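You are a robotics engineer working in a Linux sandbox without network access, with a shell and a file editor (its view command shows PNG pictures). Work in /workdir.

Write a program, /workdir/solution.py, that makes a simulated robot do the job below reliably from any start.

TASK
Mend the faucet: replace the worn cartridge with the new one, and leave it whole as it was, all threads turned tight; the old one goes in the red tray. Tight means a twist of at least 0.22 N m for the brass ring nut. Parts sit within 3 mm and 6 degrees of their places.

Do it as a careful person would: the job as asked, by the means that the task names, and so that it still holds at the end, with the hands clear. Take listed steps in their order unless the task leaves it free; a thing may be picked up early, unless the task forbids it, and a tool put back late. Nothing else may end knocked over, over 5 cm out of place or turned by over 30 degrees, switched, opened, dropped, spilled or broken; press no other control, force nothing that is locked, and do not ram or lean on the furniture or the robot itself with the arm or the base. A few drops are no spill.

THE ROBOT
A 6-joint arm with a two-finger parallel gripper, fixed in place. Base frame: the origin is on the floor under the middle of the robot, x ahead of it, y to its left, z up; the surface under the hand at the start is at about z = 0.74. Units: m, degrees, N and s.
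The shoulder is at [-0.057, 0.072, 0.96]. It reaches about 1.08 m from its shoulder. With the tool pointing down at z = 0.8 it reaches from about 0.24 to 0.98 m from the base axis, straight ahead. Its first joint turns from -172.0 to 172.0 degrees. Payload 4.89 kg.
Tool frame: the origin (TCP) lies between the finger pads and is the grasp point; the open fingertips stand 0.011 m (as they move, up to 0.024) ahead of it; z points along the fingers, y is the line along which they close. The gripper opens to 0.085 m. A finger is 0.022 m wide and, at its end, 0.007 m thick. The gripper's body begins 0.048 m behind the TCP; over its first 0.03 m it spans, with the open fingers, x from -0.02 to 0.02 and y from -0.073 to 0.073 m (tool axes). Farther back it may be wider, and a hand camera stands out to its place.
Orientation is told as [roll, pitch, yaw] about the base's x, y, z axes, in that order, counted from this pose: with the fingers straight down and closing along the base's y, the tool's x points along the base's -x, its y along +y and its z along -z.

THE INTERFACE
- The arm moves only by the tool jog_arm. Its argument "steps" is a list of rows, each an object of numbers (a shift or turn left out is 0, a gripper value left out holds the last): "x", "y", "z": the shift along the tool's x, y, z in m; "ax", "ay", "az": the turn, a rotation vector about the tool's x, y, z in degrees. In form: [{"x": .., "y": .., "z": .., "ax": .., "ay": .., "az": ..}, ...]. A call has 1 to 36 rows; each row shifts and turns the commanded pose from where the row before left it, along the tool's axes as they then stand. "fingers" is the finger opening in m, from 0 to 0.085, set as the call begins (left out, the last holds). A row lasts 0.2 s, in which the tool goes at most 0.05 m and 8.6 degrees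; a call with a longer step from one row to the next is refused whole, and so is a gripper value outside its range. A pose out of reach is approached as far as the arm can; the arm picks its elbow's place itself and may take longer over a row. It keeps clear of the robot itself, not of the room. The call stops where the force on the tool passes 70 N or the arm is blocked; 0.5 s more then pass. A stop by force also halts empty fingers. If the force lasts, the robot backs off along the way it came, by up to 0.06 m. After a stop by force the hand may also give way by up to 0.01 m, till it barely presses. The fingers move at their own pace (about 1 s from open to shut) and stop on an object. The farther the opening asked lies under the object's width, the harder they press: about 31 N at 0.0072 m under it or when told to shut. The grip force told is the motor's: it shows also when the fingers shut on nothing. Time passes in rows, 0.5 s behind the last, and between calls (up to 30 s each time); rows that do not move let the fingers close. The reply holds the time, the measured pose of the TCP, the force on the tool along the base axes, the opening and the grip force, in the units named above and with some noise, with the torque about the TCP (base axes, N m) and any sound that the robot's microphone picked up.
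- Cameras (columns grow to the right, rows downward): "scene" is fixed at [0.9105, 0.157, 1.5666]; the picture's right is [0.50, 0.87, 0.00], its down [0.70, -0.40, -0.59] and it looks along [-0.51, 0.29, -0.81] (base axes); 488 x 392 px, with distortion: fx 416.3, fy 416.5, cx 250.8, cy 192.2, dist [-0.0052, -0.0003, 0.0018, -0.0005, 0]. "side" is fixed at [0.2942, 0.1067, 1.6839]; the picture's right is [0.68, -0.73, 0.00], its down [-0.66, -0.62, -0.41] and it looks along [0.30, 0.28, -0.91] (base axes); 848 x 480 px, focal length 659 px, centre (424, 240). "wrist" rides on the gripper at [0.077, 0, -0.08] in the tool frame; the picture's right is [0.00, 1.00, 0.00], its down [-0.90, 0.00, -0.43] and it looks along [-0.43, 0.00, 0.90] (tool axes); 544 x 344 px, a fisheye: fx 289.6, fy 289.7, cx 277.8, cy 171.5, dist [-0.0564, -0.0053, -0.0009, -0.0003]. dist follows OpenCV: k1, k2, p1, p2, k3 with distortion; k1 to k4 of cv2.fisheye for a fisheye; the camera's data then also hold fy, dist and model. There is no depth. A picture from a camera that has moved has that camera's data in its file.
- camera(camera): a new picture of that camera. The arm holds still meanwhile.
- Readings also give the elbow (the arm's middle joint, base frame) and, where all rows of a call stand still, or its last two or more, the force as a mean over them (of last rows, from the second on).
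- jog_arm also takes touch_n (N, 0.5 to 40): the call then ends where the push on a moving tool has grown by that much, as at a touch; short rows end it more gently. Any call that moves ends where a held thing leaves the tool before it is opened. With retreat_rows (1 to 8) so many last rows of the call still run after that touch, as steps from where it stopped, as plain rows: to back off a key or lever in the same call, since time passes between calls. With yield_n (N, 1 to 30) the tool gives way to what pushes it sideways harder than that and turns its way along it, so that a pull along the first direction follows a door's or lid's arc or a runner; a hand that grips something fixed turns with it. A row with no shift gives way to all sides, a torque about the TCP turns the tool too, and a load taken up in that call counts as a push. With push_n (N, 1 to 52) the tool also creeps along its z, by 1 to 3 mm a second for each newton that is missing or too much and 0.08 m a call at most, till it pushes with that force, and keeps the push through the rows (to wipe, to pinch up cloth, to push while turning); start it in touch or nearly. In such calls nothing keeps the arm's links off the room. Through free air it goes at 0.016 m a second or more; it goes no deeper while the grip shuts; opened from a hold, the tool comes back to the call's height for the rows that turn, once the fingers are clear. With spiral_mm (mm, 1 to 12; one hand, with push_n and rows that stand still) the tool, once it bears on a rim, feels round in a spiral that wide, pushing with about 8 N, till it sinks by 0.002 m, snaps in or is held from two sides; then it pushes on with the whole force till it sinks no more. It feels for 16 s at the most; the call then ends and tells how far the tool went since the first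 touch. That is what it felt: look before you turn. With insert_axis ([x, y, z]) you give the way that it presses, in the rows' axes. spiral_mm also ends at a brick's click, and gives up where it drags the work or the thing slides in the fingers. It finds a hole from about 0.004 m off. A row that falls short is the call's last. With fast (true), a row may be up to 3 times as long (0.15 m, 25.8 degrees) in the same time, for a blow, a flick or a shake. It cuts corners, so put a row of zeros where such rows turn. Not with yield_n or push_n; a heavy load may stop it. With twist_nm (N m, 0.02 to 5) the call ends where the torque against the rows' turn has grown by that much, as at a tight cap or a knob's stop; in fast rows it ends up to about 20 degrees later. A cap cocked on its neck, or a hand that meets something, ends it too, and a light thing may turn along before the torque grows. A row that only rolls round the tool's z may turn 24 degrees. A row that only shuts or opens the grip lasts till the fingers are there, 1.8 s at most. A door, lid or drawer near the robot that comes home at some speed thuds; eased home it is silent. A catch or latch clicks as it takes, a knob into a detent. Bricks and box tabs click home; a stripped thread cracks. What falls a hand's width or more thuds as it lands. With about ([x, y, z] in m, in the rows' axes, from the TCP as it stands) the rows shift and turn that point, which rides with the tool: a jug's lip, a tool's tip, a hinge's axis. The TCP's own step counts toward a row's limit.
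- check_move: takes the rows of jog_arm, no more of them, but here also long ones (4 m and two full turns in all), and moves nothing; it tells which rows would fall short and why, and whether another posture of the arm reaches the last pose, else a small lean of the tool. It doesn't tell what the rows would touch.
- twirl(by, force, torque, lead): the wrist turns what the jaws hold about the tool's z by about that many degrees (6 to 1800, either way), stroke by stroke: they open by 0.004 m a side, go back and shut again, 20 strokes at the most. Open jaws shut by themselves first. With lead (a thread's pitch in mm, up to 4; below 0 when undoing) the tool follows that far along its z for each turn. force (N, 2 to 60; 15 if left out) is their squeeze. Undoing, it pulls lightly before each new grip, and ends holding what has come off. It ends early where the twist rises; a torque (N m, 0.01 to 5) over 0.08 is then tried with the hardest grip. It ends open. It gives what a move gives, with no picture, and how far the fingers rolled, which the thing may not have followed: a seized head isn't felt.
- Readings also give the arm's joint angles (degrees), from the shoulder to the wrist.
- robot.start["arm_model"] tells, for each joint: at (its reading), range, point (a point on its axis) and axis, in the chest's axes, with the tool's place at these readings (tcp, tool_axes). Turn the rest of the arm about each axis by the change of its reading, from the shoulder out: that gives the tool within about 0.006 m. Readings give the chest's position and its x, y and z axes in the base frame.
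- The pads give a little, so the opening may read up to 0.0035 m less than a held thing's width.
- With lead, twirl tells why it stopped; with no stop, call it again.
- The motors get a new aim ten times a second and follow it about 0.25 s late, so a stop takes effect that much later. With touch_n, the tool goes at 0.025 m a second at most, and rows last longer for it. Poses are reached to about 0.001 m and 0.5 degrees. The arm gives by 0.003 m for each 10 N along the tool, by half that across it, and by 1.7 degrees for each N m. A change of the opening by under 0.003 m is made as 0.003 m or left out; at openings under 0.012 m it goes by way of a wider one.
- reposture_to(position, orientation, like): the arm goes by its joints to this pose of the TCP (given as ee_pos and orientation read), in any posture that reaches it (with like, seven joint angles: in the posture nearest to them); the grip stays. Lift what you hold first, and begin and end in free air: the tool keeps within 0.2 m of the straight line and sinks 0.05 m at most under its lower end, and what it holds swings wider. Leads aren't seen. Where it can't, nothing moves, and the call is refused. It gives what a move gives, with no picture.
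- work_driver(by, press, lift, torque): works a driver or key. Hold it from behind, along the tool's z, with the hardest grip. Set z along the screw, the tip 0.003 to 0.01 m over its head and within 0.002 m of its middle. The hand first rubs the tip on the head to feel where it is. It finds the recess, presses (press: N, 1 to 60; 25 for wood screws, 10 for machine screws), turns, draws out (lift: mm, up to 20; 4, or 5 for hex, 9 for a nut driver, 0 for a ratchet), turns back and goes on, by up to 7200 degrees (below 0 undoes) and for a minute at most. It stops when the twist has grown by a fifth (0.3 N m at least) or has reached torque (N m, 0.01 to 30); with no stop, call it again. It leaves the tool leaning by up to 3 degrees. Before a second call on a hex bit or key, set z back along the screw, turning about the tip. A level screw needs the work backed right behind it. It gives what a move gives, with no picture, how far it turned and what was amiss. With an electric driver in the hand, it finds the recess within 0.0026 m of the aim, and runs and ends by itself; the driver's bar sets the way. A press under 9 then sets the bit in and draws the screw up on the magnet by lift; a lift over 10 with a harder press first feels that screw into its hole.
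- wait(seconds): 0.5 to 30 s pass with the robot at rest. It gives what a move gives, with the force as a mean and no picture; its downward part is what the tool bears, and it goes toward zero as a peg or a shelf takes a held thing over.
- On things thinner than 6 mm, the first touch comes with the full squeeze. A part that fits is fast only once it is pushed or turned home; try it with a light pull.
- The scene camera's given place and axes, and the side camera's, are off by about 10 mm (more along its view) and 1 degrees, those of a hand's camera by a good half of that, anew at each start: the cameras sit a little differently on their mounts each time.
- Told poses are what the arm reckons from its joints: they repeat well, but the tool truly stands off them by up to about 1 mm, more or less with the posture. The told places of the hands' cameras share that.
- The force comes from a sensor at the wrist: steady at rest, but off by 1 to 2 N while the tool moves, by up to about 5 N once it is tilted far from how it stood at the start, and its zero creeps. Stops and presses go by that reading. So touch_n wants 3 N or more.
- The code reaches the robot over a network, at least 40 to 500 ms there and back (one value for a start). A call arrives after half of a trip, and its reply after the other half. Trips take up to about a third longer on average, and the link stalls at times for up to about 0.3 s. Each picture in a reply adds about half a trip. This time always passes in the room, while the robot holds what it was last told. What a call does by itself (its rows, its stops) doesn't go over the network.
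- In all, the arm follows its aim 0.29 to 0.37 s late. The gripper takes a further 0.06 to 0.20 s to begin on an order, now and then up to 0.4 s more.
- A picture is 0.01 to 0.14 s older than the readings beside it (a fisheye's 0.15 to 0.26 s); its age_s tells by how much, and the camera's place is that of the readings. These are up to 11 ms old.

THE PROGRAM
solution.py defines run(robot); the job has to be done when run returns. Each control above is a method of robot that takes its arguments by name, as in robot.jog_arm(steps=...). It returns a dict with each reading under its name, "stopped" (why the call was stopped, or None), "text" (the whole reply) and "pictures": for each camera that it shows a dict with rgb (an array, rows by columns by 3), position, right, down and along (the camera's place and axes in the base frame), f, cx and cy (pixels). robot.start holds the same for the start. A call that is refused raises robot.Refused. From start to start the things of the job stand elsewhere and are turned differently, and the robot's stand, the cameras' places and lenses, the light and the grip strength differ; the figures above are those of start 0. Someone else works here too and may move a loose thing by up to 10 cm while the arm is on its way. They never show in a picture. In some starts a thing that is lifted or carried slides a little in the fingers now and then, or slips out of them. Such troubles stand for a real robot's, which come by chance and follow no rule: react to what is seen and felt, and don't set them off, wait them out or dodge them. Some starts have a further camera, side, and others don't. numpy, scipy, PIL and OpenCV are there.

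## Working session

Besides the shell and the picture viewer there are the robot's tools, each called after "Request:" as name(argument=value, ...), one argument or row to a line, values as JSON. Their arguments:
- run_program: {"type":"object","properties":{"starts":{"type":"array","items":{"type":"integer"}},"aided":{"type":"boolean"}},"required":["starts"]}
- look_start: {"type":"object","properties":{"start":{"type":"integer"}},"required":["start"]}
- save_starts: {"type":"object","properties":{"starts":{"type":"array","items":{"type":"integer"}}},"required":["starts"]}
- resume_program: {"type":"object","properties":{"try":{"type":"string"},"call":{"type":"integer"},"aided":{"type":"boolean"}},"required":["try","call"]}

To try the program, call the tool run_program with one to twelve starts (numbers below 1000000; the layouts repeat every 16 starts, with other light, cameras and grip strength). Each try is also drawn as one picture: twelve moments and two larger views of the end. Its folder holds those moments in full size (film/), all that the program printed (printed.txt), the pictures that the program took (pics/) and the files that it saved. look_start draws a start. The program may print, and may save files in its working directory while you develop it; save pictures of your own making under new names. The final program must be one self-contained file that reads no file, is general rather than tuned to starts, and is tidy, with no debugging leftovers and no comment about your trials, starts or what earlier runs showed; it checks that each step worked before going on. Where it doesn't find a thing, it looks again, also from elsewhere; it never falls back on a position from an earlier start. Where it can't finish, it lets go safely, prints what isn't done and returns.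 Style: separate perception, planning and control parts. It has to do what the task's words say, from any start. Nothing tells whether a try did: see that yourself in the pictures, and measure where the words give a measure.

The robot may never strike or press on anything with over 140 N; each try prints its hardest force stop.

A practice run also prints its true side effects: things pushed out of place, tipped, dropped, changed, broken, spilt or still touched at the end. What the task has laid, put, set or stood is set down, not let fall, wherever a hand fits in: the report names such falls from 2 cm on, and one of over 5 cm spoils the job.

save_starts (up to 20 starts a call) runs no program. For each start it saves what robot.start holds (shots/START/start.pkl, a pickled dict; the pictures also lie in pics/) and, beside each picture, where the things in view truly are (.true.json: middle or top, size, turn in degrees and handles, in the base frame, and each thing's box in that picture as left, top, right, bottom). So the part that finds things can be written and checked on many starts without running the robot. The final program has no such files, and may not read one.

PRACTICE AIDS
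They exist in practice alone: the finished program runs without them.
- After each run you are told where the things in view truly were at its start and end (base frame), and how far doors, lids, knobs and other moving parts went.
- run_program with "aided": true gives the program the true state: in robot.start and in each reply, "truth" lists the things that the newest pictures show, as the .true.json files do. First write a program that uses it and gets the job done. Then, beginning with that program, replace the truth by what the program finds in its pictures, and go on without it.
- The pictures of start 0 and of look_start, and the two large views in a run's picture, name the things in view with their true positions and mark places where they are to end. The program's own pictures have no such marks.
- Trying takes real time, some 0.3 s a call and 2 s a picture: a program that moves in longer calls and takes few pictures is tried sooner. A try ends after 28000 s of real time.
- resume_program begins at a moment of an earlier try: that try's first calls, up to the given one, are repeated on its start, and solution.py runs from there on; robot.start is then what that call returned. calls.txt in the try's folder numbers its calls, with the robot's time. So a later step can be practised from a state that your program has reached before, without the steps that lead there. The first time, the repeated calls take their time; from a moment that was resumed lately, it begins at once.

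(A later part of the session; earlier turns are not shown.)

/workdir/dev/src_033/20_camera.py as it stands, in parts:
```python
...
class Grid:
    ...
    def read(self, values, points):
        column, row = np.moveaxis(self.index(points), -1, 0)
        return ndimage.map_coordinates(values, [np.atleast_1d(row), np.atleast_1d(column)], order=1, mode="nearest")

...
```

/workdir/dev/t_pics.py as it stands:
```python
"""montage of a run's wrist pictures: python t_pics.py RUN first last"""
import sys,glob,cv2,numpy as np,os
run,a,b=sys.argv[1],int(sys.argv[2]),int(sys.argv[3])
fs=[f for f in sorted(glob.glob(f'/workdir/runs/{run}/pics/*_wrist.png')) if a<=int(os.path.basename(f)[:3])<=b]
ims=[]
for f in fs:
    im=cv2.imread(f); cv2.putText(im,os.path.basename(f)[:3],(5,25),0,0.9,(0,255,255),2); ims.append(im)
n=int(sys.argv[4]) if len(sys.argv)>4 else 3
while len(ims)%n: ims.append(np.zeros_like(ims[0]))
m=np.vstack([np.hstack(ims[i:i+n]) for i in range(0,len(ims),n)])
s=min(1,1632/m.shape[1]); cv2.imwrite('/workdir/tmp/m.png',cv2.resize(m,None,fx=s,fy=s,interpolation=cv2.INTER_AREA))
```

Request:
run_program(
  starts=[75,76,77,79,80,81,82,83,84,85,86,87],
)

```text
start 75: the program ran to its end; ended at 795 s after 312 calls; force stops 0; side effects: none; picture: runs/035_start75/film.png
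truly, at the start (base frame, m): new cartridge middle [0.367, 0.423, 0.779], turned -51.0 degrees; chrome dome cover middle [0.487, 0.53, 0.841], turned 0.0 degrees; chrome lever middle [0.517, 0.53, 0.879], turned 0.0 degrees; red tray top [0.606, 0.407, 0.744], turned 12.0 degrees; green tube plug middle [0.062, 0.547, 0.748], turned 0.0 degrees; green tube plug middle [0.142, 0.547, 0.748], turned 0.0 degrees; red tube plug middle [0.009, 0.547, 0.748], turned 0.0 degrees; green tube middle [0.102, 0.434, 0.744]; red tube middle [-0.031, 0.435, 0.744]; red tube plug middle [-0.071, 0.548, 0.748], turned 0.0 degrees
truly, at the end (base frame, m): new cartridge middle [0.487, 0.529, 0.838], turned 0.0 degrees; chrome dome cover middle [0.487, 0.531, 0.841], turned 1.0 degrees; chrome lever middle [0.517, 0.53, 0.879], turned 0.0 degrees; worn cartridge middle [0.592, 0.399, 0.783], turned 0.0 degrees; red tray top [0.606, 0.407, 0.744], turned 12.0 degrees; faucet leaflet middle [0.427, 0.778, 0.873], turned 15.0 degrees; red tray middle [0.606, 0.407, 0.754], turned 12.0 degrees
The faucet is mended, and the worn cartridge is in the red tray.

start 76: the program ran to its end; ended at 801 s after 304 calls; force stops 0; side effects: none; picture: runs/035_start76/film.png
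truly, at the start (base frame, m): new cartridge middle [0.591, 0.563, 0.779], turned 3.0 degrees; chrome dome cover middle [0.687, 0.48, 0.841], turned 0.0 degrees; chrome lever middle [0.717, 0.48, 0.879], turned 0.0 degrees; red tray top [0.816, 0.34, 0.744], turned -16.0 degrees; green tube middle [0.302, 0.385, 0.744]; green tube plug middle [0.342, 0.497, 0.748], turned 0.0 degrees; green tube plug middle [0.262, 0.497, 0.748], turned 0.0 degrees; red tube middle [0.169, 0.385, 0.744]; red tube plug middle [0.209, 0.497, 0.748], turned 0.0 degrees
truly, at the end (base frame, m): new cartridge middle [0.687, 0.479, 0.838], turned 0.0 degrees; chrome dome cover middle [0.688, 0.479, 0.841], turned 0.0 degrees; chrome lever middle [0.717, 0.48, 0.879], turned 0.0 degrees; worn cartridge middle [0.803, 0.333, 0.783], turned 0.0 degrees; red tray top [0.816, 0.34, 0.744], turned -16.0 degrees; red tray middle [0.816, 0.34, 0.754], turned -16.0 degrees; faucet leaflet middle [0.71, 0.776, 0.873], turned -1.0 degrees
The faucet is mended, and the worn cartridge is in the red tray.

start 77: the program ran to its end; ended at 913 s after 334 calls; force stops 0; side effects: none; picture: runs/035_start77/film.png
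truly, at the start (base frame, m): new cartridge middle [0.358, 0.403, 0.779], turned -56.0 degrees; chrome dome cover middle [0.487, 0.53, 0.841], turned 0.0 degrees; chrome lever middle [0.517, 0.53, 0.879], turned 0.0 degrees; red tray top [0.669, 0.407, 0.744], turned -8.0 degrees; green tube plug middle [0.062, 0.547, 0.748], turned 0.0 degrees; red tube plug middle [0.009, 0.547, 0.748], turned 0.0 degrees; green tube plug middle [0.142, 0.547, 0.748], turned 0.0 degrees; red tube plug middle [-0.071, 0.548, 0.748], turned 0.0 degrees; green tube middle [0.102, 0.434, 0.744]; red tube middle [-0.031, 0.435, 0.744]
truly, at the end (base frame, m): new cartridge middle [0.487, 0.529, 0.838], turned -2.0 degrees; chrome dome cover middle [0.488, 0.529, 0.841], turned 1.0 degrees; chrome lever middle [0.517, 0.53, 0.879], turned 1.0 degrees; worn cartridge middle [0.658, 0.4, 0.783], turned 0.0 degrees; red tray top [0.669, 0.407, 0.744], turned -8.0 degrees; faucet leaflet middle [0.505, 0.844, 0.873], turned 10.0 degrees; red tray middle [0.669, 0.407, 0.754], turned -8.0 degrees
The faucet is mended, and the worn cartridge is in the red tray.

start 79: the program ran to its end; ended at 873 s after 314 calls; force stops 0; side effects: none; picture: runs/035_start79/film.png
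truly, at the start (base frame, m): new cartridge middle [0.422, 0.75, 0.779], turned -26.0 degrees; chrome dome cover middle [0.537, 0.63, 0.841], turned 0.0 degrees; chrome lever middle [0.567, 0.63, 0.879], turned 0.0 degrees; red tray top [0.636, 0.502, 0.744], turned -9.0 degrees
truly, at the end (base frame, m): new cartridge middle [0.537, 0.629, 0.838], turned 1.0 degrees; chrome dome cover middle [0.537, 0.63, 0.841], turned 0.0 degrees; chrome lever middle [0.567, 0.63, 0.879], turned 0.0 degrees; worn cartridge middle [0.628, 0.492, 0.783], turned 0.0 degrees; red tray top [0.636, 0.502, 0.744], turned -9.0 degrees; red tray middle [0.636, 0.502, 0.754], turned -9.0 degrees; faucet leaflet middle [0.501, 0.906, 0.873], turned 4.0 degrees
The faucet is mended, and the worn cartridge is in the red tray.

start 80: the program ran to its end; ended at 942 s after 342 calls; force stops 0; side effects: none; picture: runs/035_start80/film.png
truly, at the start (base frame, m): new cartridge middle [0.36, 0.393, 0.779], turned 92.0 degrees; chrome dome cover middle [0.487, 0.48, 0.841], turned 0.0 degrees; chrome lever middle [0.517, 0.48, 0.879], turned 0.0 degrees; red tray top [0.681, 0.383, 0.744], turned 8.0 degrees
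truly, at the end (base frame, m): new cartridge middle [0.487, 0.479, 0.838], turned 1.0 degrees; chrome dome cover middle [0.487, 0.481, 0.841], turned 0.0 degrees; chrome lever middle [0.517, 0.48, 0.879], turned 1.0 degrees; worn cartridge middle [0.671, 0.376, 0.783], turned -2.0 degrees; red tray top [0.681, 0.383, 0.744], turned 8.0 degrees; faucet leaflet middle [0.505, 0.692, 0.873], turned 8.0 degrees; red tray middle [0.681, 0.383, 0.754], turned 8.0 degrees
The faucet is mended, and the worn cartridge is in the red tray.

start 81: the program ran to its end; ended at 976 s after 379 calls; force stops 0; side effects: none; picture: runs/035_start81/film.png
truly, at the start (base frame, m): new cartridge middle [0.418, 0.548, 0.779], turned 148.0 degrees; chrome dome cover middle [0.637, 0.63, 0.841], turned 0.0 degrees; chrome lever middle [0.667, 0.63, 0.879], turned 0.0 degrees; red tray top [0.729, 0.482, 0.744], turned -2.0 degrees; red tube middle [0.119, 0.535, 0.744]; green tube middle [0.252, 0.535, 0.744]; red tube plug middle [0.159, 0.647, 0.748], turned 0.0 degrees; green tube plug middle [0.212, 0.647, 0.748], turned 0.0 degrees; red tube plug middle [0.079, 0.647, 0.748], turned 0.0 degrees
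truly, at the end (base frame, m): new cartridge middle [0.637, 0.629, 0.838], turned 0.0 degrees; chrome dome cover middle [0.638, 0.629, 0.841], turned 1.0 degrees; chrome lever middle [0.667, 0.63, 0.879], turned 1.0 degrees; worn cartridge middle [0.718, 0.474, 0.783], turned 0.0 degrees; red tray top [0.729, 0.482, 0.744], turned -2.0 degrees; red tray middle [0.729, 0.482, 0.754], turned -2.0 degrees
The faucet is mended, and the worn cartridge is in the red tray.

start 82: the program ran to its end; ended at 1187 s after 405 calls; force stops 0; side effects: none; picture: runs/035_start82/film.png
truly, at the start (base frame, m): new cartridge middle [0.394, 0.53, 0.779], turned -161.0 degrees; chrome dome cover middle [0.587, 0.53, 0.841], turned 0.0 degrees; chrome lever middle [0.617, 0.53, 0.879], turned 0.0 degrees; red tray top [0.742, 0.399, 0.744], turned -14.0 degrees; red tray middle [0.742, 0.399, 0.754], turned -14.0 degrees
truly, at the end (base frame, m): new cartridge middle [0.587, 0.529, 0.838], turned 1.0 degrees; chrome dome cover middle [0.587, 0.53, 0.841], turned 0.0 degrees; chrome lever middle [0.617, 0.53, 0.879], turned 0.0 degrees; worn cartridge middle [0.732, 0.391, 0.783], turned 0.0 degrees; red tray top [0.742, 0.399, 0.744], turned -14.0 degrees; faucet leaflet middle [0.591, 0.755, 0.873], turned 9.0 degrees; red tray middle [0.742, 0.399, 0.754], turned -14.0 degrees
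The faucet is mended, and the worn cartridge is in the red tray.

start 83: the program ran to its end; ended at 838 s after 317 calls; force stops 0; side effects: none; picture: runs/035_start83/film.png
truly, at the start (base frame, m): new cartridge middle [0.532, 0.412, 0.779], turned 95.0 degrees; chrome dome cover middle [0.587, 0.53, 0.841], turned 0.0 degrees; chrome lever middle [0.617, 0.53, 0.879], turned 0.0 degrees; red tray top [0.764, 0.452, 0.744], turned -6.0 degrees; green tube middle [0.202, 0.434, 0.744]; green tube plug middle [0.242, 0.547, 0.748], turned 0.0 degrees; green tube plug middle [0.162, 0.547, 0.748], turned 0.0 degrees
truly, at the end (base frame, m): new cartridge middle [0.588, 0.529, 0.838], turned 1.0 degrees; chrome dome cover middle [0.587, 0.53, 0.841], turned 1.0 degrees; chrome lever middle [0.617, 0.53, 0.879], turned 0.0 degrees; worn cartridge middle [0.756, 0.445, 0.783], turned 0.0 degrees; red tray top [0.764, 0.452, 0.744], turned -6.0 degrees; faucet leaflet middle [0.552, 0.761, 0.873], turned -15.0 degrees; red tray middle [0.764, 0.452, 0.754], turned -6.0 degrees
The faucet is mended, and the worn cartridge is in the red tray.

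start 84: the program ran to its end; ended at 799 s after 315 calls; force stops 0; side effects: none; picture: runs/035_start84/film.png
truly, at the start (base frame, m): new cartridge middle [0.445, 0.463, 0.779], turned -20.0 degrees; chrome dome cover middle [0.637, 0.58, 0.841], turned 0.0 degrees; chrome lever middle [0.667, 0.58, 0.879], turned 0.0 degrees; red tray top [0.816, 0.472, 0.744], turned -35.0 degrees; green tube middle [0.252, 0.485, 0.744]
truly, at the end (base frame, m): new cartridge middle [0.637, 0.579, 0.838], turned 0.0 degrees; chrome dome cover middle [0.637, 0.581, 0.841], turned -1.0 degrees; chrome lever middle [0.667, 0.58, 0.879], turned 1.0 degrees; worn cartridge middle [0.802, 0.467, 0.783], turned 0.0 degrees; red tray top [0.816, 0.472, 0.744], turned -35.0 degrees; faucet leaflet middle [0.623, 0.875, 0.873], turned -8.0 degrees; red tray middle [0.816, 0.472, 0.754], turned -35.0 degrees
The faucet is mended, and the worn cartridge is in the red tray.

start 85: the program ran to its end; ended at 1240 s after 395 calls; force stops 0; side effects: none; picture: runs/035_start85/film.png
truly, at the start (base frame, m): new cartridge middle [0.496, 0.393, 0.779], turned -29.0 degrees; chrome dome cover middle [0.637, 0.53, 0.841], turned 0.0 degrees; chrome lever middle [0.667, 0.53, 0.879], turned 0.0 degrees; red tray top [0.831, 0.453, 0.744], turned 7.0 degrees; red tube plug middle [0.159, 0.547, 0.748], turned 0.0 degrees; green tube plug middle [0.212, 0.547, 0.748], turned 0.0 degrees; red tube plug middle [0.079, 0.547, 0.748], turned 0.0 degrees; green tube plug middle [0.292, 0.547, 0.748], turned 0.0 degrees; red tube middle [0.119, 0.435, 0.744]; green tube middle [0.252, 0.434, 0.744]
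truly, at the end (base frame, m): new cartridge middle [0.638, 0.529, 0.838], turned -1.0 degrees; chrome dome cover middle [0.638, 0.53, 0.841], turned -3.0 degrees; chrome lever middle [0.667, 0.53, 0.879], turned 0.0 degrees; worn cartridge middle [0.82, 0.446, 0.783], turned 0.0 degrees; red tray top [0.831, 0.453, 0.744], turned 7.0 degrees; faucet leaflet middle [0.612, 0.741, 0.873], turned 3.0 degrees; red tray middle [0.831, 0.453, 0.754], turned 7.0 degrees
The faucet is mended, and the worn cartridge is in the red tray.

start 86: the program ran to its end; ended at 967 s after 384 calls; force stops 0; side effects: none; picture: runs/035_start86/film.png
truly, at the start (base frame, m): new cartridge middle [0.422, 0.505, 0.779], turned 133.0 degrees; chrome dome cover middle [0.537, 0.53, 0.841], turned 0.0 degrees; chrome lever middle [0.567, 0.53, 0.879], turned 0.0 degrees; red tray top [0.718, 0.389, 0.744], turned -26.0 degrees; green tube plug middle [0.112, 0.547, 0.748], turned 0.0 degrees; red tube plug middle [0.059, 0.547, 0.748], turned 0.0 degrees; green tube middle [0.152, 0.434, 0.744]; red tube middle [0.019, 0.435, 0.744]; green tube plug middle [0.192, 0.547, 0.748], turned 0.0 degrees; red tube plug middle [-0.021, 0.547, 0.748], turned 0.0 degrees
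truly, at the end (base frame, m): new cartridge middle [0.538, 0.528, 0.838], turned 0.0 degrees; chrome dome cover middle [0.538, 0.53, 0.841], turned 4.0 degrees; chrome lever middle [0.567, 0.53, 0.879], turned 0.0 degrees; worn cartridge middle [0.707, 0.383, 0.783], turned 1.0 degrees; red tray top [0.718, 0.389, 0.744], turned -26.0 degrees; faucet leaflet middle [0.519, 0.741, 0.873], turned 7.0 degrees; red tray middle [0.718, 0.389, 0.754], turned -26.0 degrees
The faucet is mended, and the worn cartridge is in the red tray.

start 87: the program ran to its end; ended at 814 s after 316 calls; force stops 0; side effects: none; picture: runs/035_start87/film.png
truly, at the start (base frame, m): new cartridge middle [0.44, 0.679, 0.779], turned -67.0 degrees; chrome dome cover middle [0.587, 0.68, 0.841], turned 0.0 degrees; chrome lever middle [0.617, 0.68, 0.879], turned 0.0 degrees; red tray top [0.759, 0.551, 0.744], turned -10.0 degrees; green tube middle [0.202, 0.585, 0.744]; red tube middle [0.069, 0.585, 0.744]; green tube plug middle [0.242, 0.697, 0.748], turned 0.0 degrees; green tube plug middle [0.162, 0.697, 0.748], turned 0.0 degrees; red tube plug middle [0.109, 0.697, 0.748], turned 0.0 degrees; red tube plug middle [0.029, 0.697, 0.748], turned 0.0 degrees
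truly, at the end (base frame, m): new cartridge middle [0.587, 0.678, 0.838], turned 0.0 degrees; chrome dome cover middle [0.587, 0.679, 0.841], turned 0.0 degrees; chrome lever middle [0.617, 0.68, 0.879], turned 0.0 degrees; worn cartridge middle [0.75, 0.541, 0.783], turned 0.0 degrees; red tray top [0.759, 0.551, 0.744], turned -10.0 degrees; faucet leaflet middle [0.575, 0.917, 0.873], turned -1.0 degrees; red tray middle [0.759, 0.551, 0.754], turned -10.0 degrees
The faucet is mended, and the worn cartridge is in the red tray.
```

```bash
cd /workdir; for s in 75 76 77 79 80 81 82 83 84 85 86 87; do echo -n "$s: "; awk '{printf "%s", ($4=="camera"?"C":($4=="twirl"?"T":"."))}' runs/035_start$s/calls.txt | python -c "
import sys,re
s=sys.stdin.read()
print(s.count('C'), re.sub(r'\.{4,}',lambda m:'(%d)'%len(m.group()),s).replace('.C','c'))"; done; for s in 77 80 81 82 85 86; do echo -n "$s: "; ls runs/035_start$s/pics/*_wrist.png | sed 's/.*\///;s/_.*//' | tr '\n' ' '; echo; done
```

```text
75: 68 CCcccccccccc..cccc.ccc(10)C(7)Cc.ccc(10)C(7)Cc.ccccccc(5)T...T(8)C(7)Cc.ccc(7)C(7)Ccccccc(21)Cc.ccc(18)Cc...T.T(8)Ccc(19)Cc.ccc(18)Cc(18)Cc...
76: 68 CCcccccccccc..cccc.ccc(10)C(7)Cc.ccc(7)C(7)Cc.ccccccc..T...T(8)C(7)Cc.ccc(10)C(7)Cc..ccccc(15)Cc.ccc(16)Cc...T.T(8)Ccc(19)Cc.ccc(18)Cc(19)Cc...
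77: 73 CCcccccccccc.cccc.ccc(10)C(7)Cc.ccc(10)C(7)Cc.ccccccc(5)T...T(10)CcCcc(7)C(7)Cc.ccc(7)C(8)Ccccccc(19)Cc.ccc(22)Cc...T.T(8)Ccc(18)Cc.ccc(21)Cc(19)Cc...
79: 68 CCcccccccccc..cccc.ccc(10)C(7)Cc.ccc(7)C(7)Cc.ccccccc(5)T...T(8)C(7)Cc.ccc(7)C(7)Cc..ccccc(21)Cc.ccc(19)Cc...T.T(8)Ccc(20)Cc.ccc(15)Cc(22)Cc...
80: 72 CCcccccccccc..cccc.ccc(10)C(7)Cc.ccc(10)C(7)Cc.ccccccc..T...T(8)C(7)Cc.ccc(12)Ccc(8)Cc(7)Ccccccc(24)Cc.ccc(21)Cc...T.T(8)Ccc(19)Cc.ccc(21)Cc(22)Cc...
81: 79 CCcccccccccc..cccc.ccc(8)C(7)Cc.ccc(10)C(7)Cc.ccccccc(5)T...T...T(5)C(7)Cc.ccc(7)C(8)Ccccccc(14)C..c..c..c.c(12)C(8)Ccccc(19)Cc.ccc(22)Cc...T.T(8)Ccc(18)Cc.ccc(23)Cc(19)Cc...
82: 78 CCcccccccccc..cccc.ccc(7)C(7)Cc.ccc(10)C(7)Cc.ccccccc..T...T(8)C(7)Cc.ccc(10)C(8)Cc..ccccccccc(61)C(6)Ccccc(23)Cc.ccc(22)Cc...T.T(8)Ccc(19)Cc.ccc(18)Cc(20)Cc...
83: 69 CCcccccccccc.cccc.ccc(10)C(7)Cc.ccc(7)C(7)Cc.ccccccc..T...T(11)Cc.ccc(10)C(8)Cccccc.c..cc(18)Cc.c..c..c(18)Cc...T.T(8)Ccc(22)Cc.ccc(19)Cc(19)Cc...
84: 69 CCcccccccccc.cccc.ccc(10)C(7)Cc.ccc(10)C(7)Cc.ccccccc..T...T(12)Cc.ccc(10)C(8)Ccccccc(19)Cc.ccccc(20)Cc...T.T(8)Ccc(17)Cc.ccc(22)Cc(19)Cc...
85: 92 CCcccccccccc.cccc.ccc(7)C(7)Cc.ccc(7)C(7)Cc.ccccccc(5)T...T...T(5)C(7)Cc.ccc(7)C(7)Ccccccc(18)Cc.ccc(20)Cc...T.T(8)Ccc(18)Cc.ccc(10)C.ccc.c.c..c.ccccc.c..c.ccccc.c(9)C(8)Ccc(22)Cc(22)Cc...
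86: 83 CCcccccccccc..cccc.ccc(7)C(7)Cc.ccc(7)C(7)Cc.ccccccc(5)T...T(8)C(7)Cc.ccc(10)C(7)Cc..ccccc(13)C.c.c.ccc.c(12)C(9)Ccccccc(21)Cc.ccc(20)Cc...T.T(8)Ccc(19)Cc.ccc(21)Cc(21)Cc...
87: 70 CCcccccccccc..cccc.ccc(7)C(7)Cc.ccc(10)C(7)Cc.ccccccc...T...T(8)C(7)Cc.ccc(10)C(8)Cc..ccccccc(20)Cc.ccc(19)Cc...T.T(8)Ccc(19)Cc.ccc(16)Cc(19)Cc...
77: 000 004 007 010 012 014 017 020 022 025 027 032 034 037 039 043 046 048 061 071 073 077 079 082 095 104 106 110 112 115 117 119 122 124 148 151 152 154 156 165 174 176 179 181 183 192 201 204 206 208 210 212 215 236 238 241 243 245 270 272 289 291 293 313 315 318 320 322 345 347 368 370 
80: 000 004 007 010 012 015 017 020 022 025 027 033 036 038 041 045 048 050 063 073 075 079 081 084 097 106 108 112 115 117 119 122 124 126 144 153 155 158 161 163 177 179 181 191 193 202 204 206 208 210 212 215 241 243 247 249 251 274 276 294 296 298 319 321 324 326 328 351 353 377 379 
81: 000 004 007 010 012 014 017 019 022 024 027 032 034 037 040 044 047 049 060 070 072 076 078 081 094 103 105 109 111 113 116 118 120 123 146 155 157 160 162 164 173 183 185 187 189 191 194 196 212 216 220 225 229 243 252 254 256 259 261 282 284 287 289 291 315 318 334 337 339 358 360 364 366 368 393 395 415 418 
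82: 000 004 007 010 012 015 017 020 022 025 027 033 036 038 041 045 048 050 060 070 072 076 078 081 094 103 105 109 111 114 116 118 121 123 141 150 152 155 158 160 172 182 184 188 190 192 195 197 199 201 203 205 273 281 283 285 287 289 315 317 320 322 324 348 350 367 369 371 391 394 397 399 401 420 423 444 446 
85: 000 004 007 010 012 014 017 019 021 024 027 031 033 036 038 042 045 047 057 066 069 072 075 077 086 096 098 102 104 106 109 111 113 115 139 147 150 153 155 157 166 174 176 179 181 183 185 187 208 210 213 215 217 239 242 259 261 263 283 285 288 290 292 304 307 310 312 315 319 323 326 329 331 333 335 339 343 346 348 350 353 355 358 369 378 380 383 406 409 432 434 
86: 000 004 007 010 012 014 017 019 021 024 027 032 035 037 040 044 047 049 059 068 071 074 077 079 088 098 100 104 106 108 111 113 116 118 139 148 150 153 156 158 170 178 180 185 187 189 191 194 208 212 215 218 221 223 226 240 250 253 255 257 259 261 263 286 289 292 294 296 318 320 336 339 341 361 364 367 369 371 394 396 419 421 
```

```bash
cd /workdir; python dev/t_pics.py 035_start85 290 383 4; cp tmp/m.png tmp/m1.png; python dev/t_pics.py 035_start86 191 263 4; cp tmp/m.png tmp/m2.png; python dev/t_pics.py 035_start82 184 289 4; cp tmp/m.png tmp/m3.png
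```

```text
(no output)
```

View /workdir/tmp/m1.png

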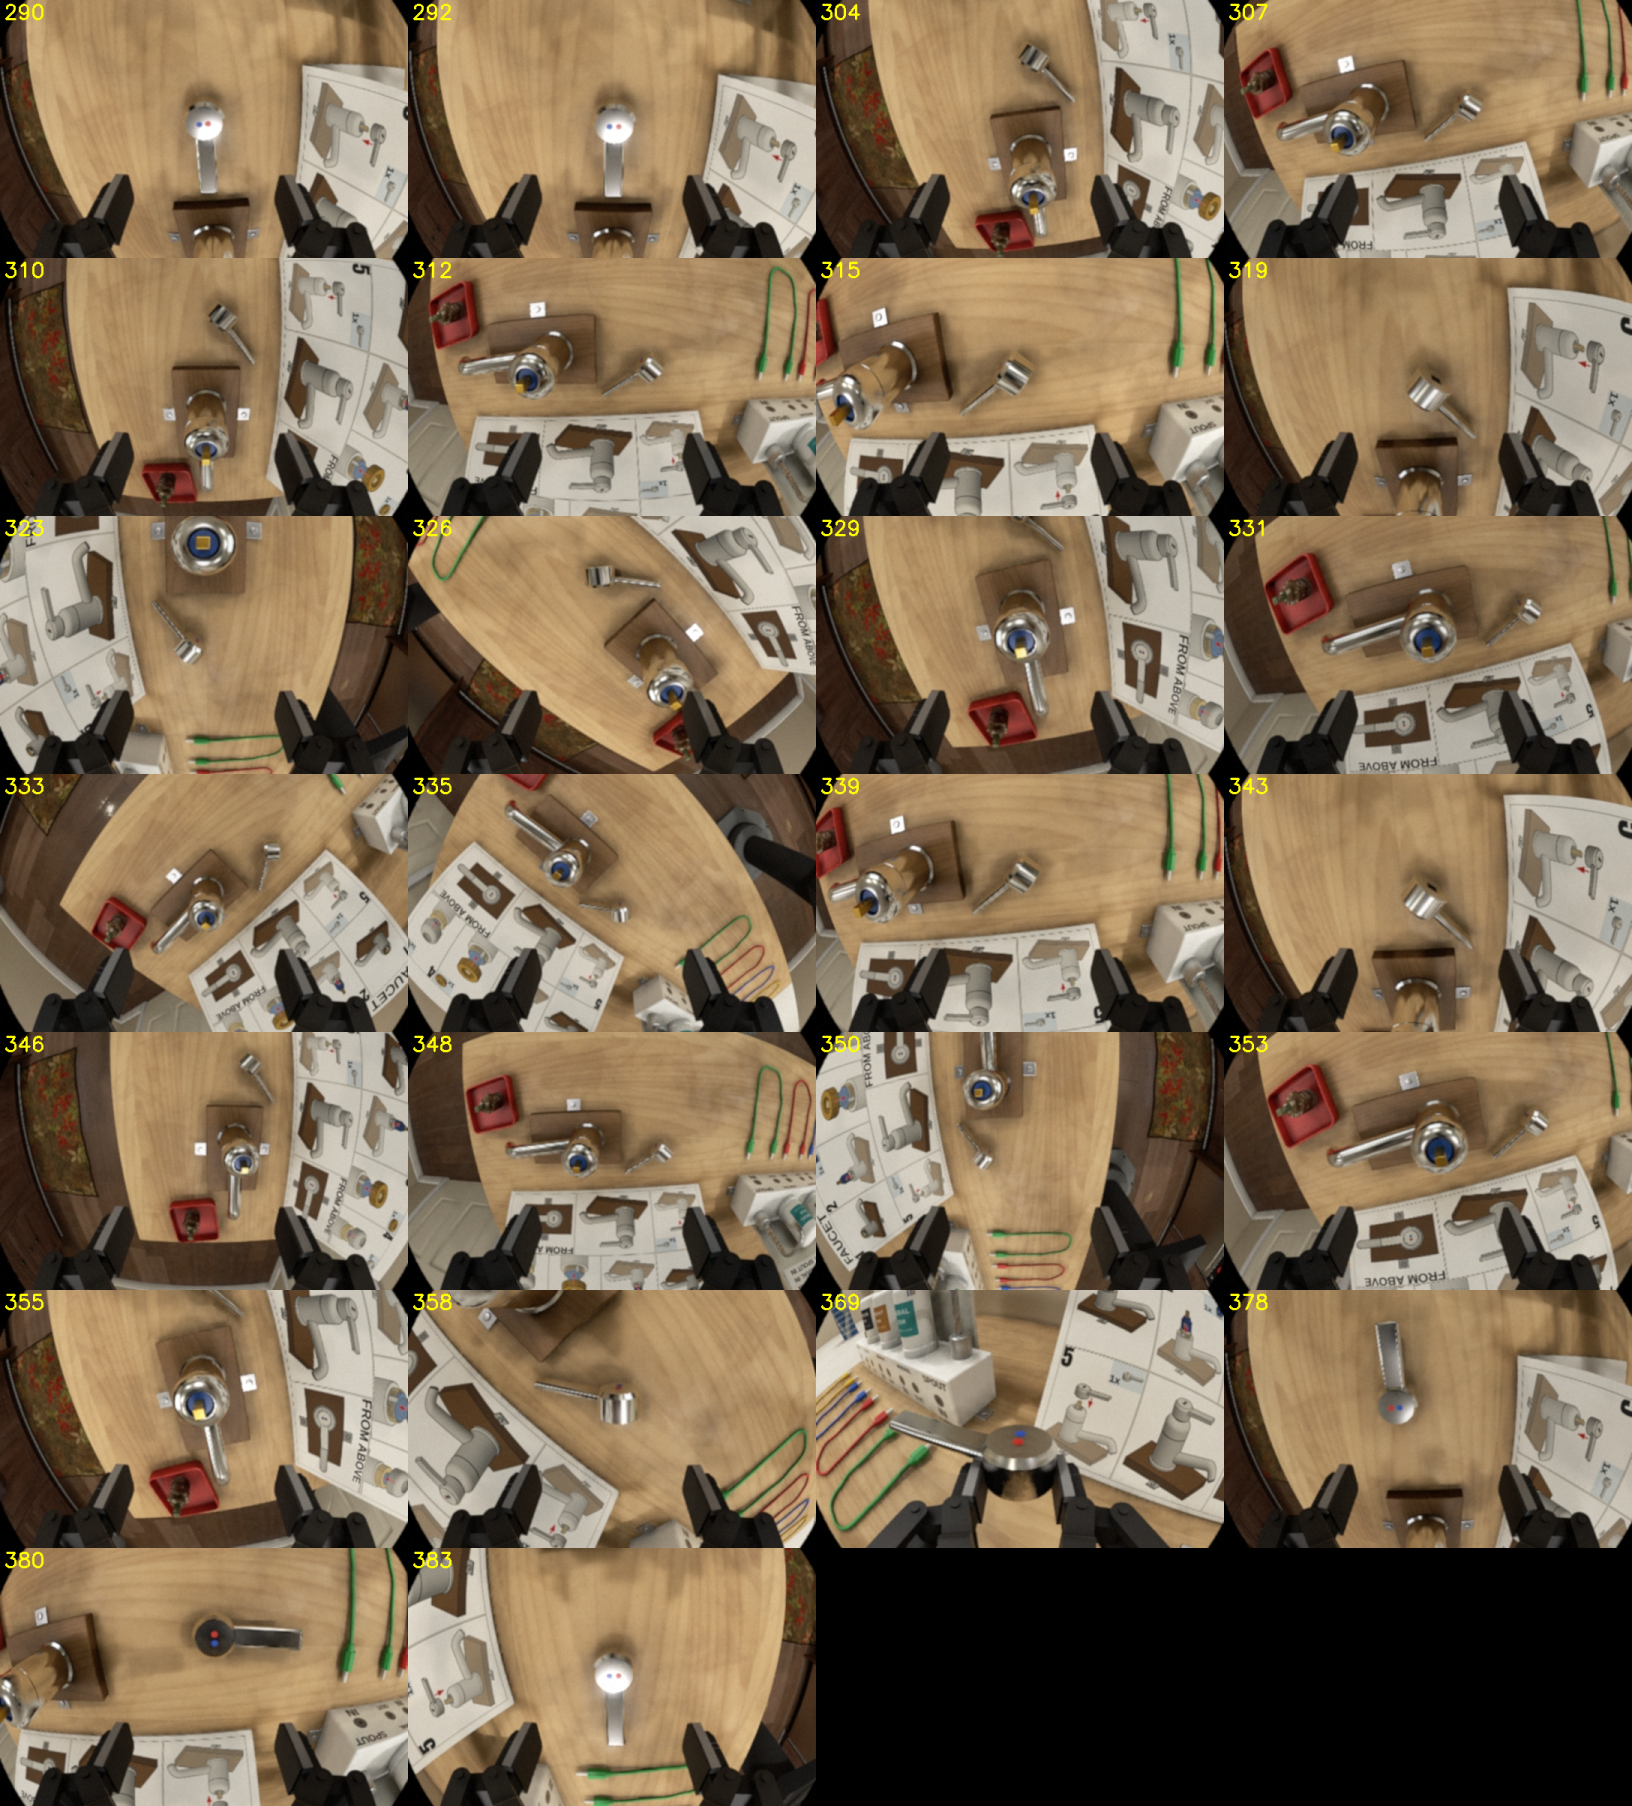

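View /workdir/tmp/m2.png

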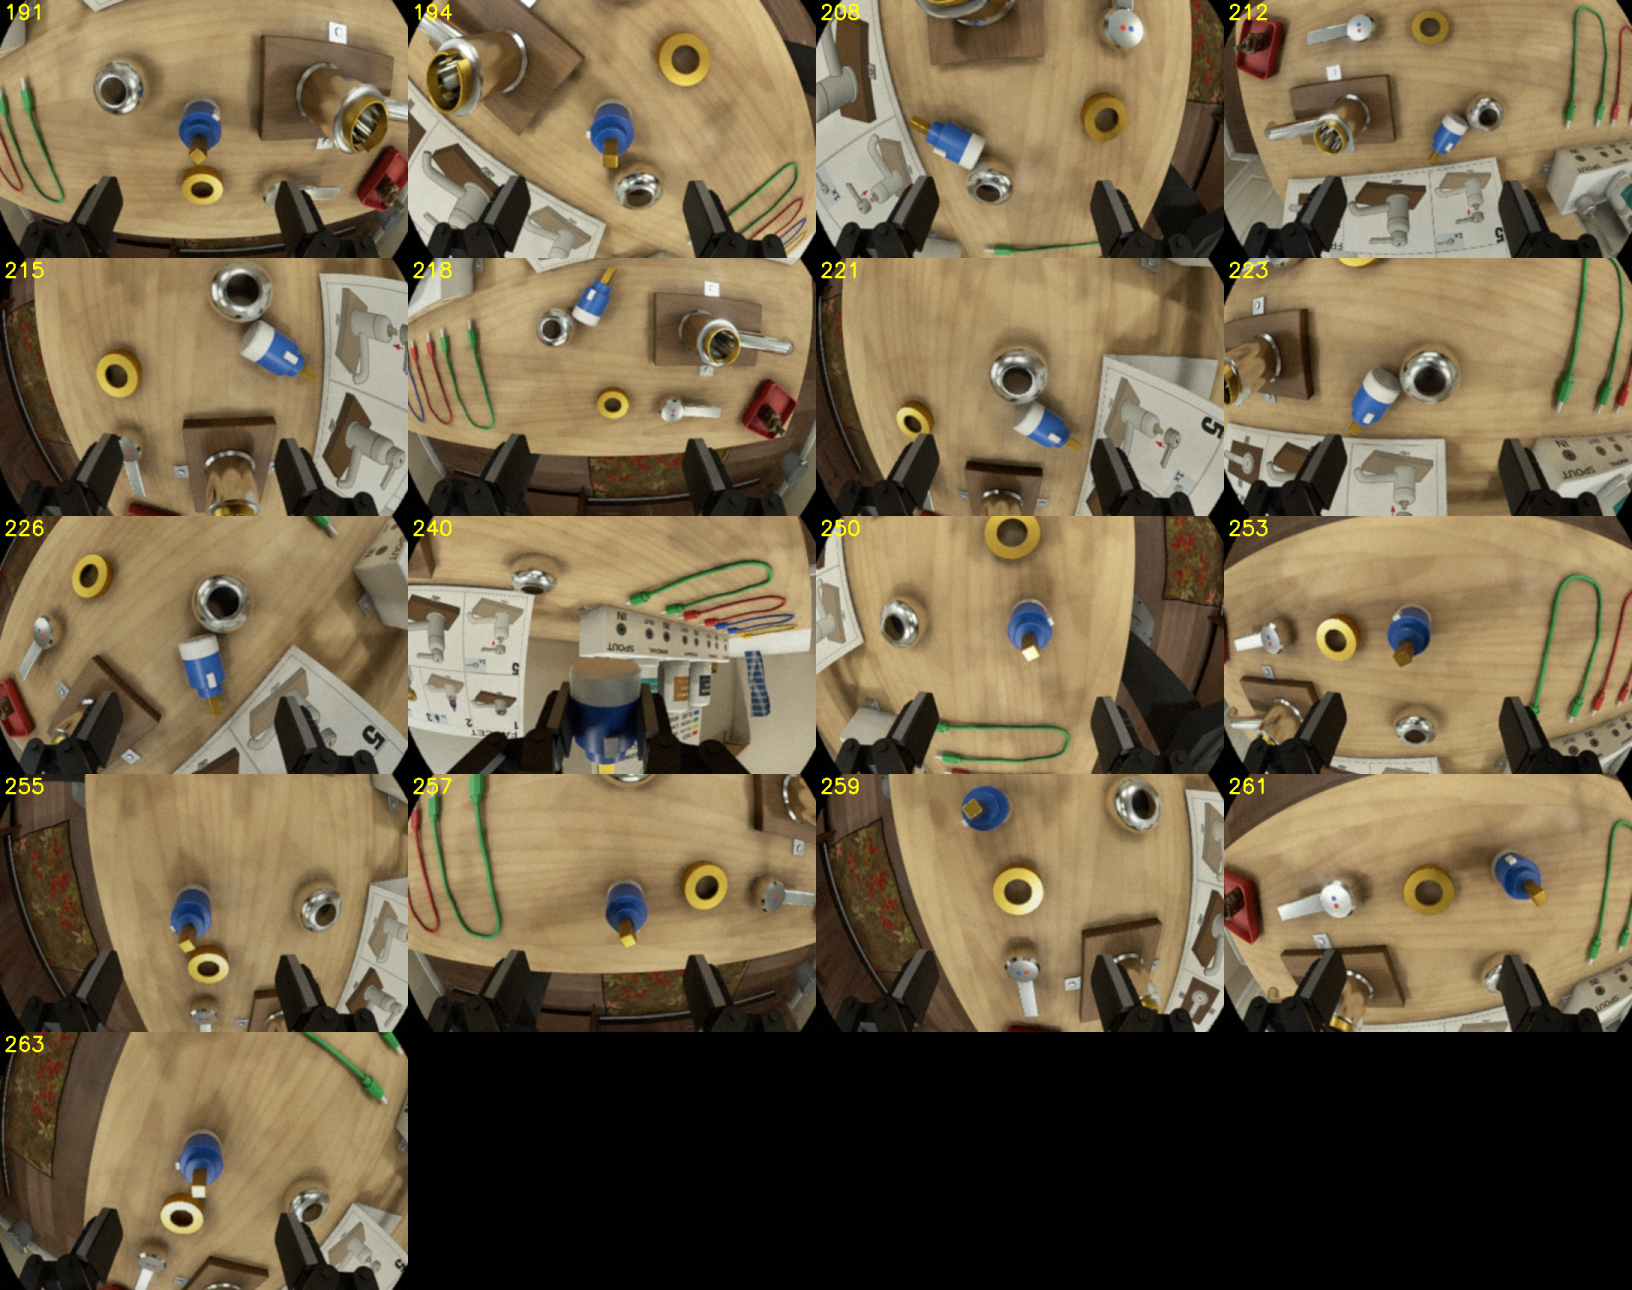

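View /workdir/tmp/m3.png

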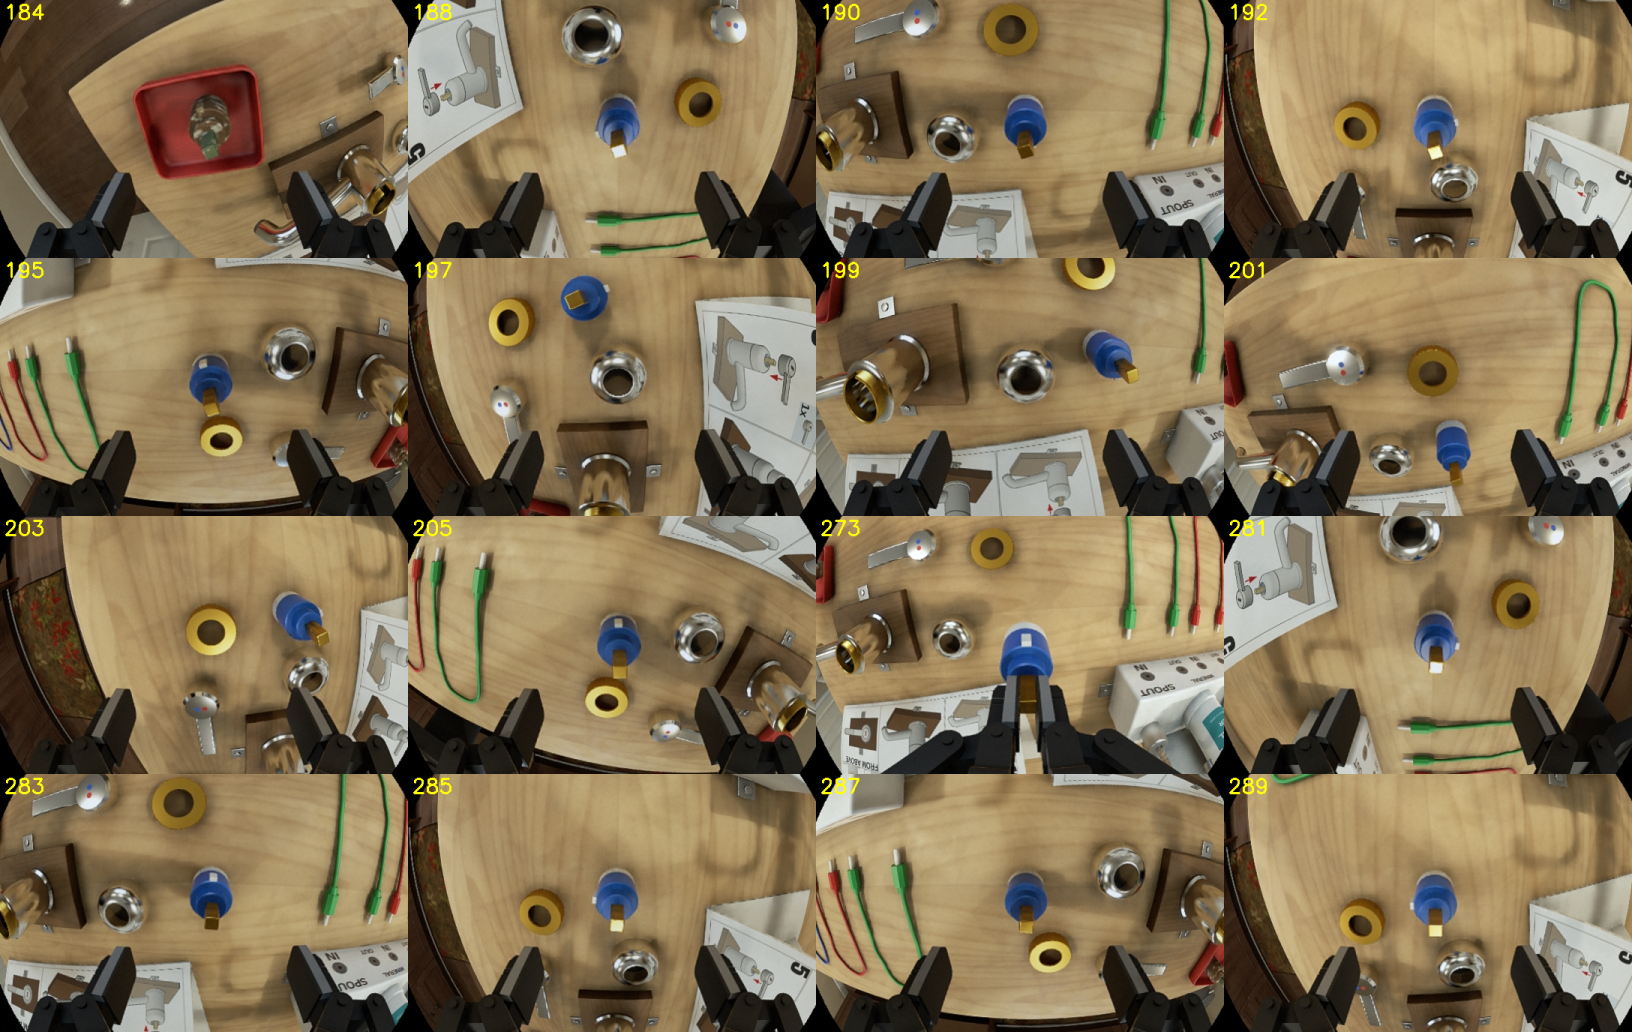

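```bash
cd /workdir; cat > /tmp/mm.py <<'E'
import cv2,numpy as np,glob,os,sys
rows=[]
for run,ns in (('77',(124,148,151,156,165)),('80',(161,163,177,181,191)),('81',(196,212,216,229,243)),('83',None),('84',None)):
    fs=sorted(glob.glob(f'/workdir/runs/035_start{run}/pics/*_wrist.png'))
    if ns is None:
        num=[int(os.path.basename(f)[:3]) for f in fs]
        k=[i for i in range(len(num)-1) if num[i]>110 and num[i+1]-num[i]>15][0]
        ns=num[k:k+5]
    ims=[]
    for n in ns:
        im=cv2.imread(f'/workdir/runs/035_start{run}/pics/{n:03d}_wrist.png'); cv2.putText(im,f'{run}:{n}',(5,30),0,1.1,(0,255,255),2); ims.append(im)
    rows.append(np.hstack(ims))
m=np.vstack(rows); cv2.imwrite('/workdir/tmp/m.png',cv2.resize(m,None,fx=0.7,fy=0.7,interpolation=cv2.INTER_AREA))
E
python /tmp/mm.py
```

```text
(no output)
```

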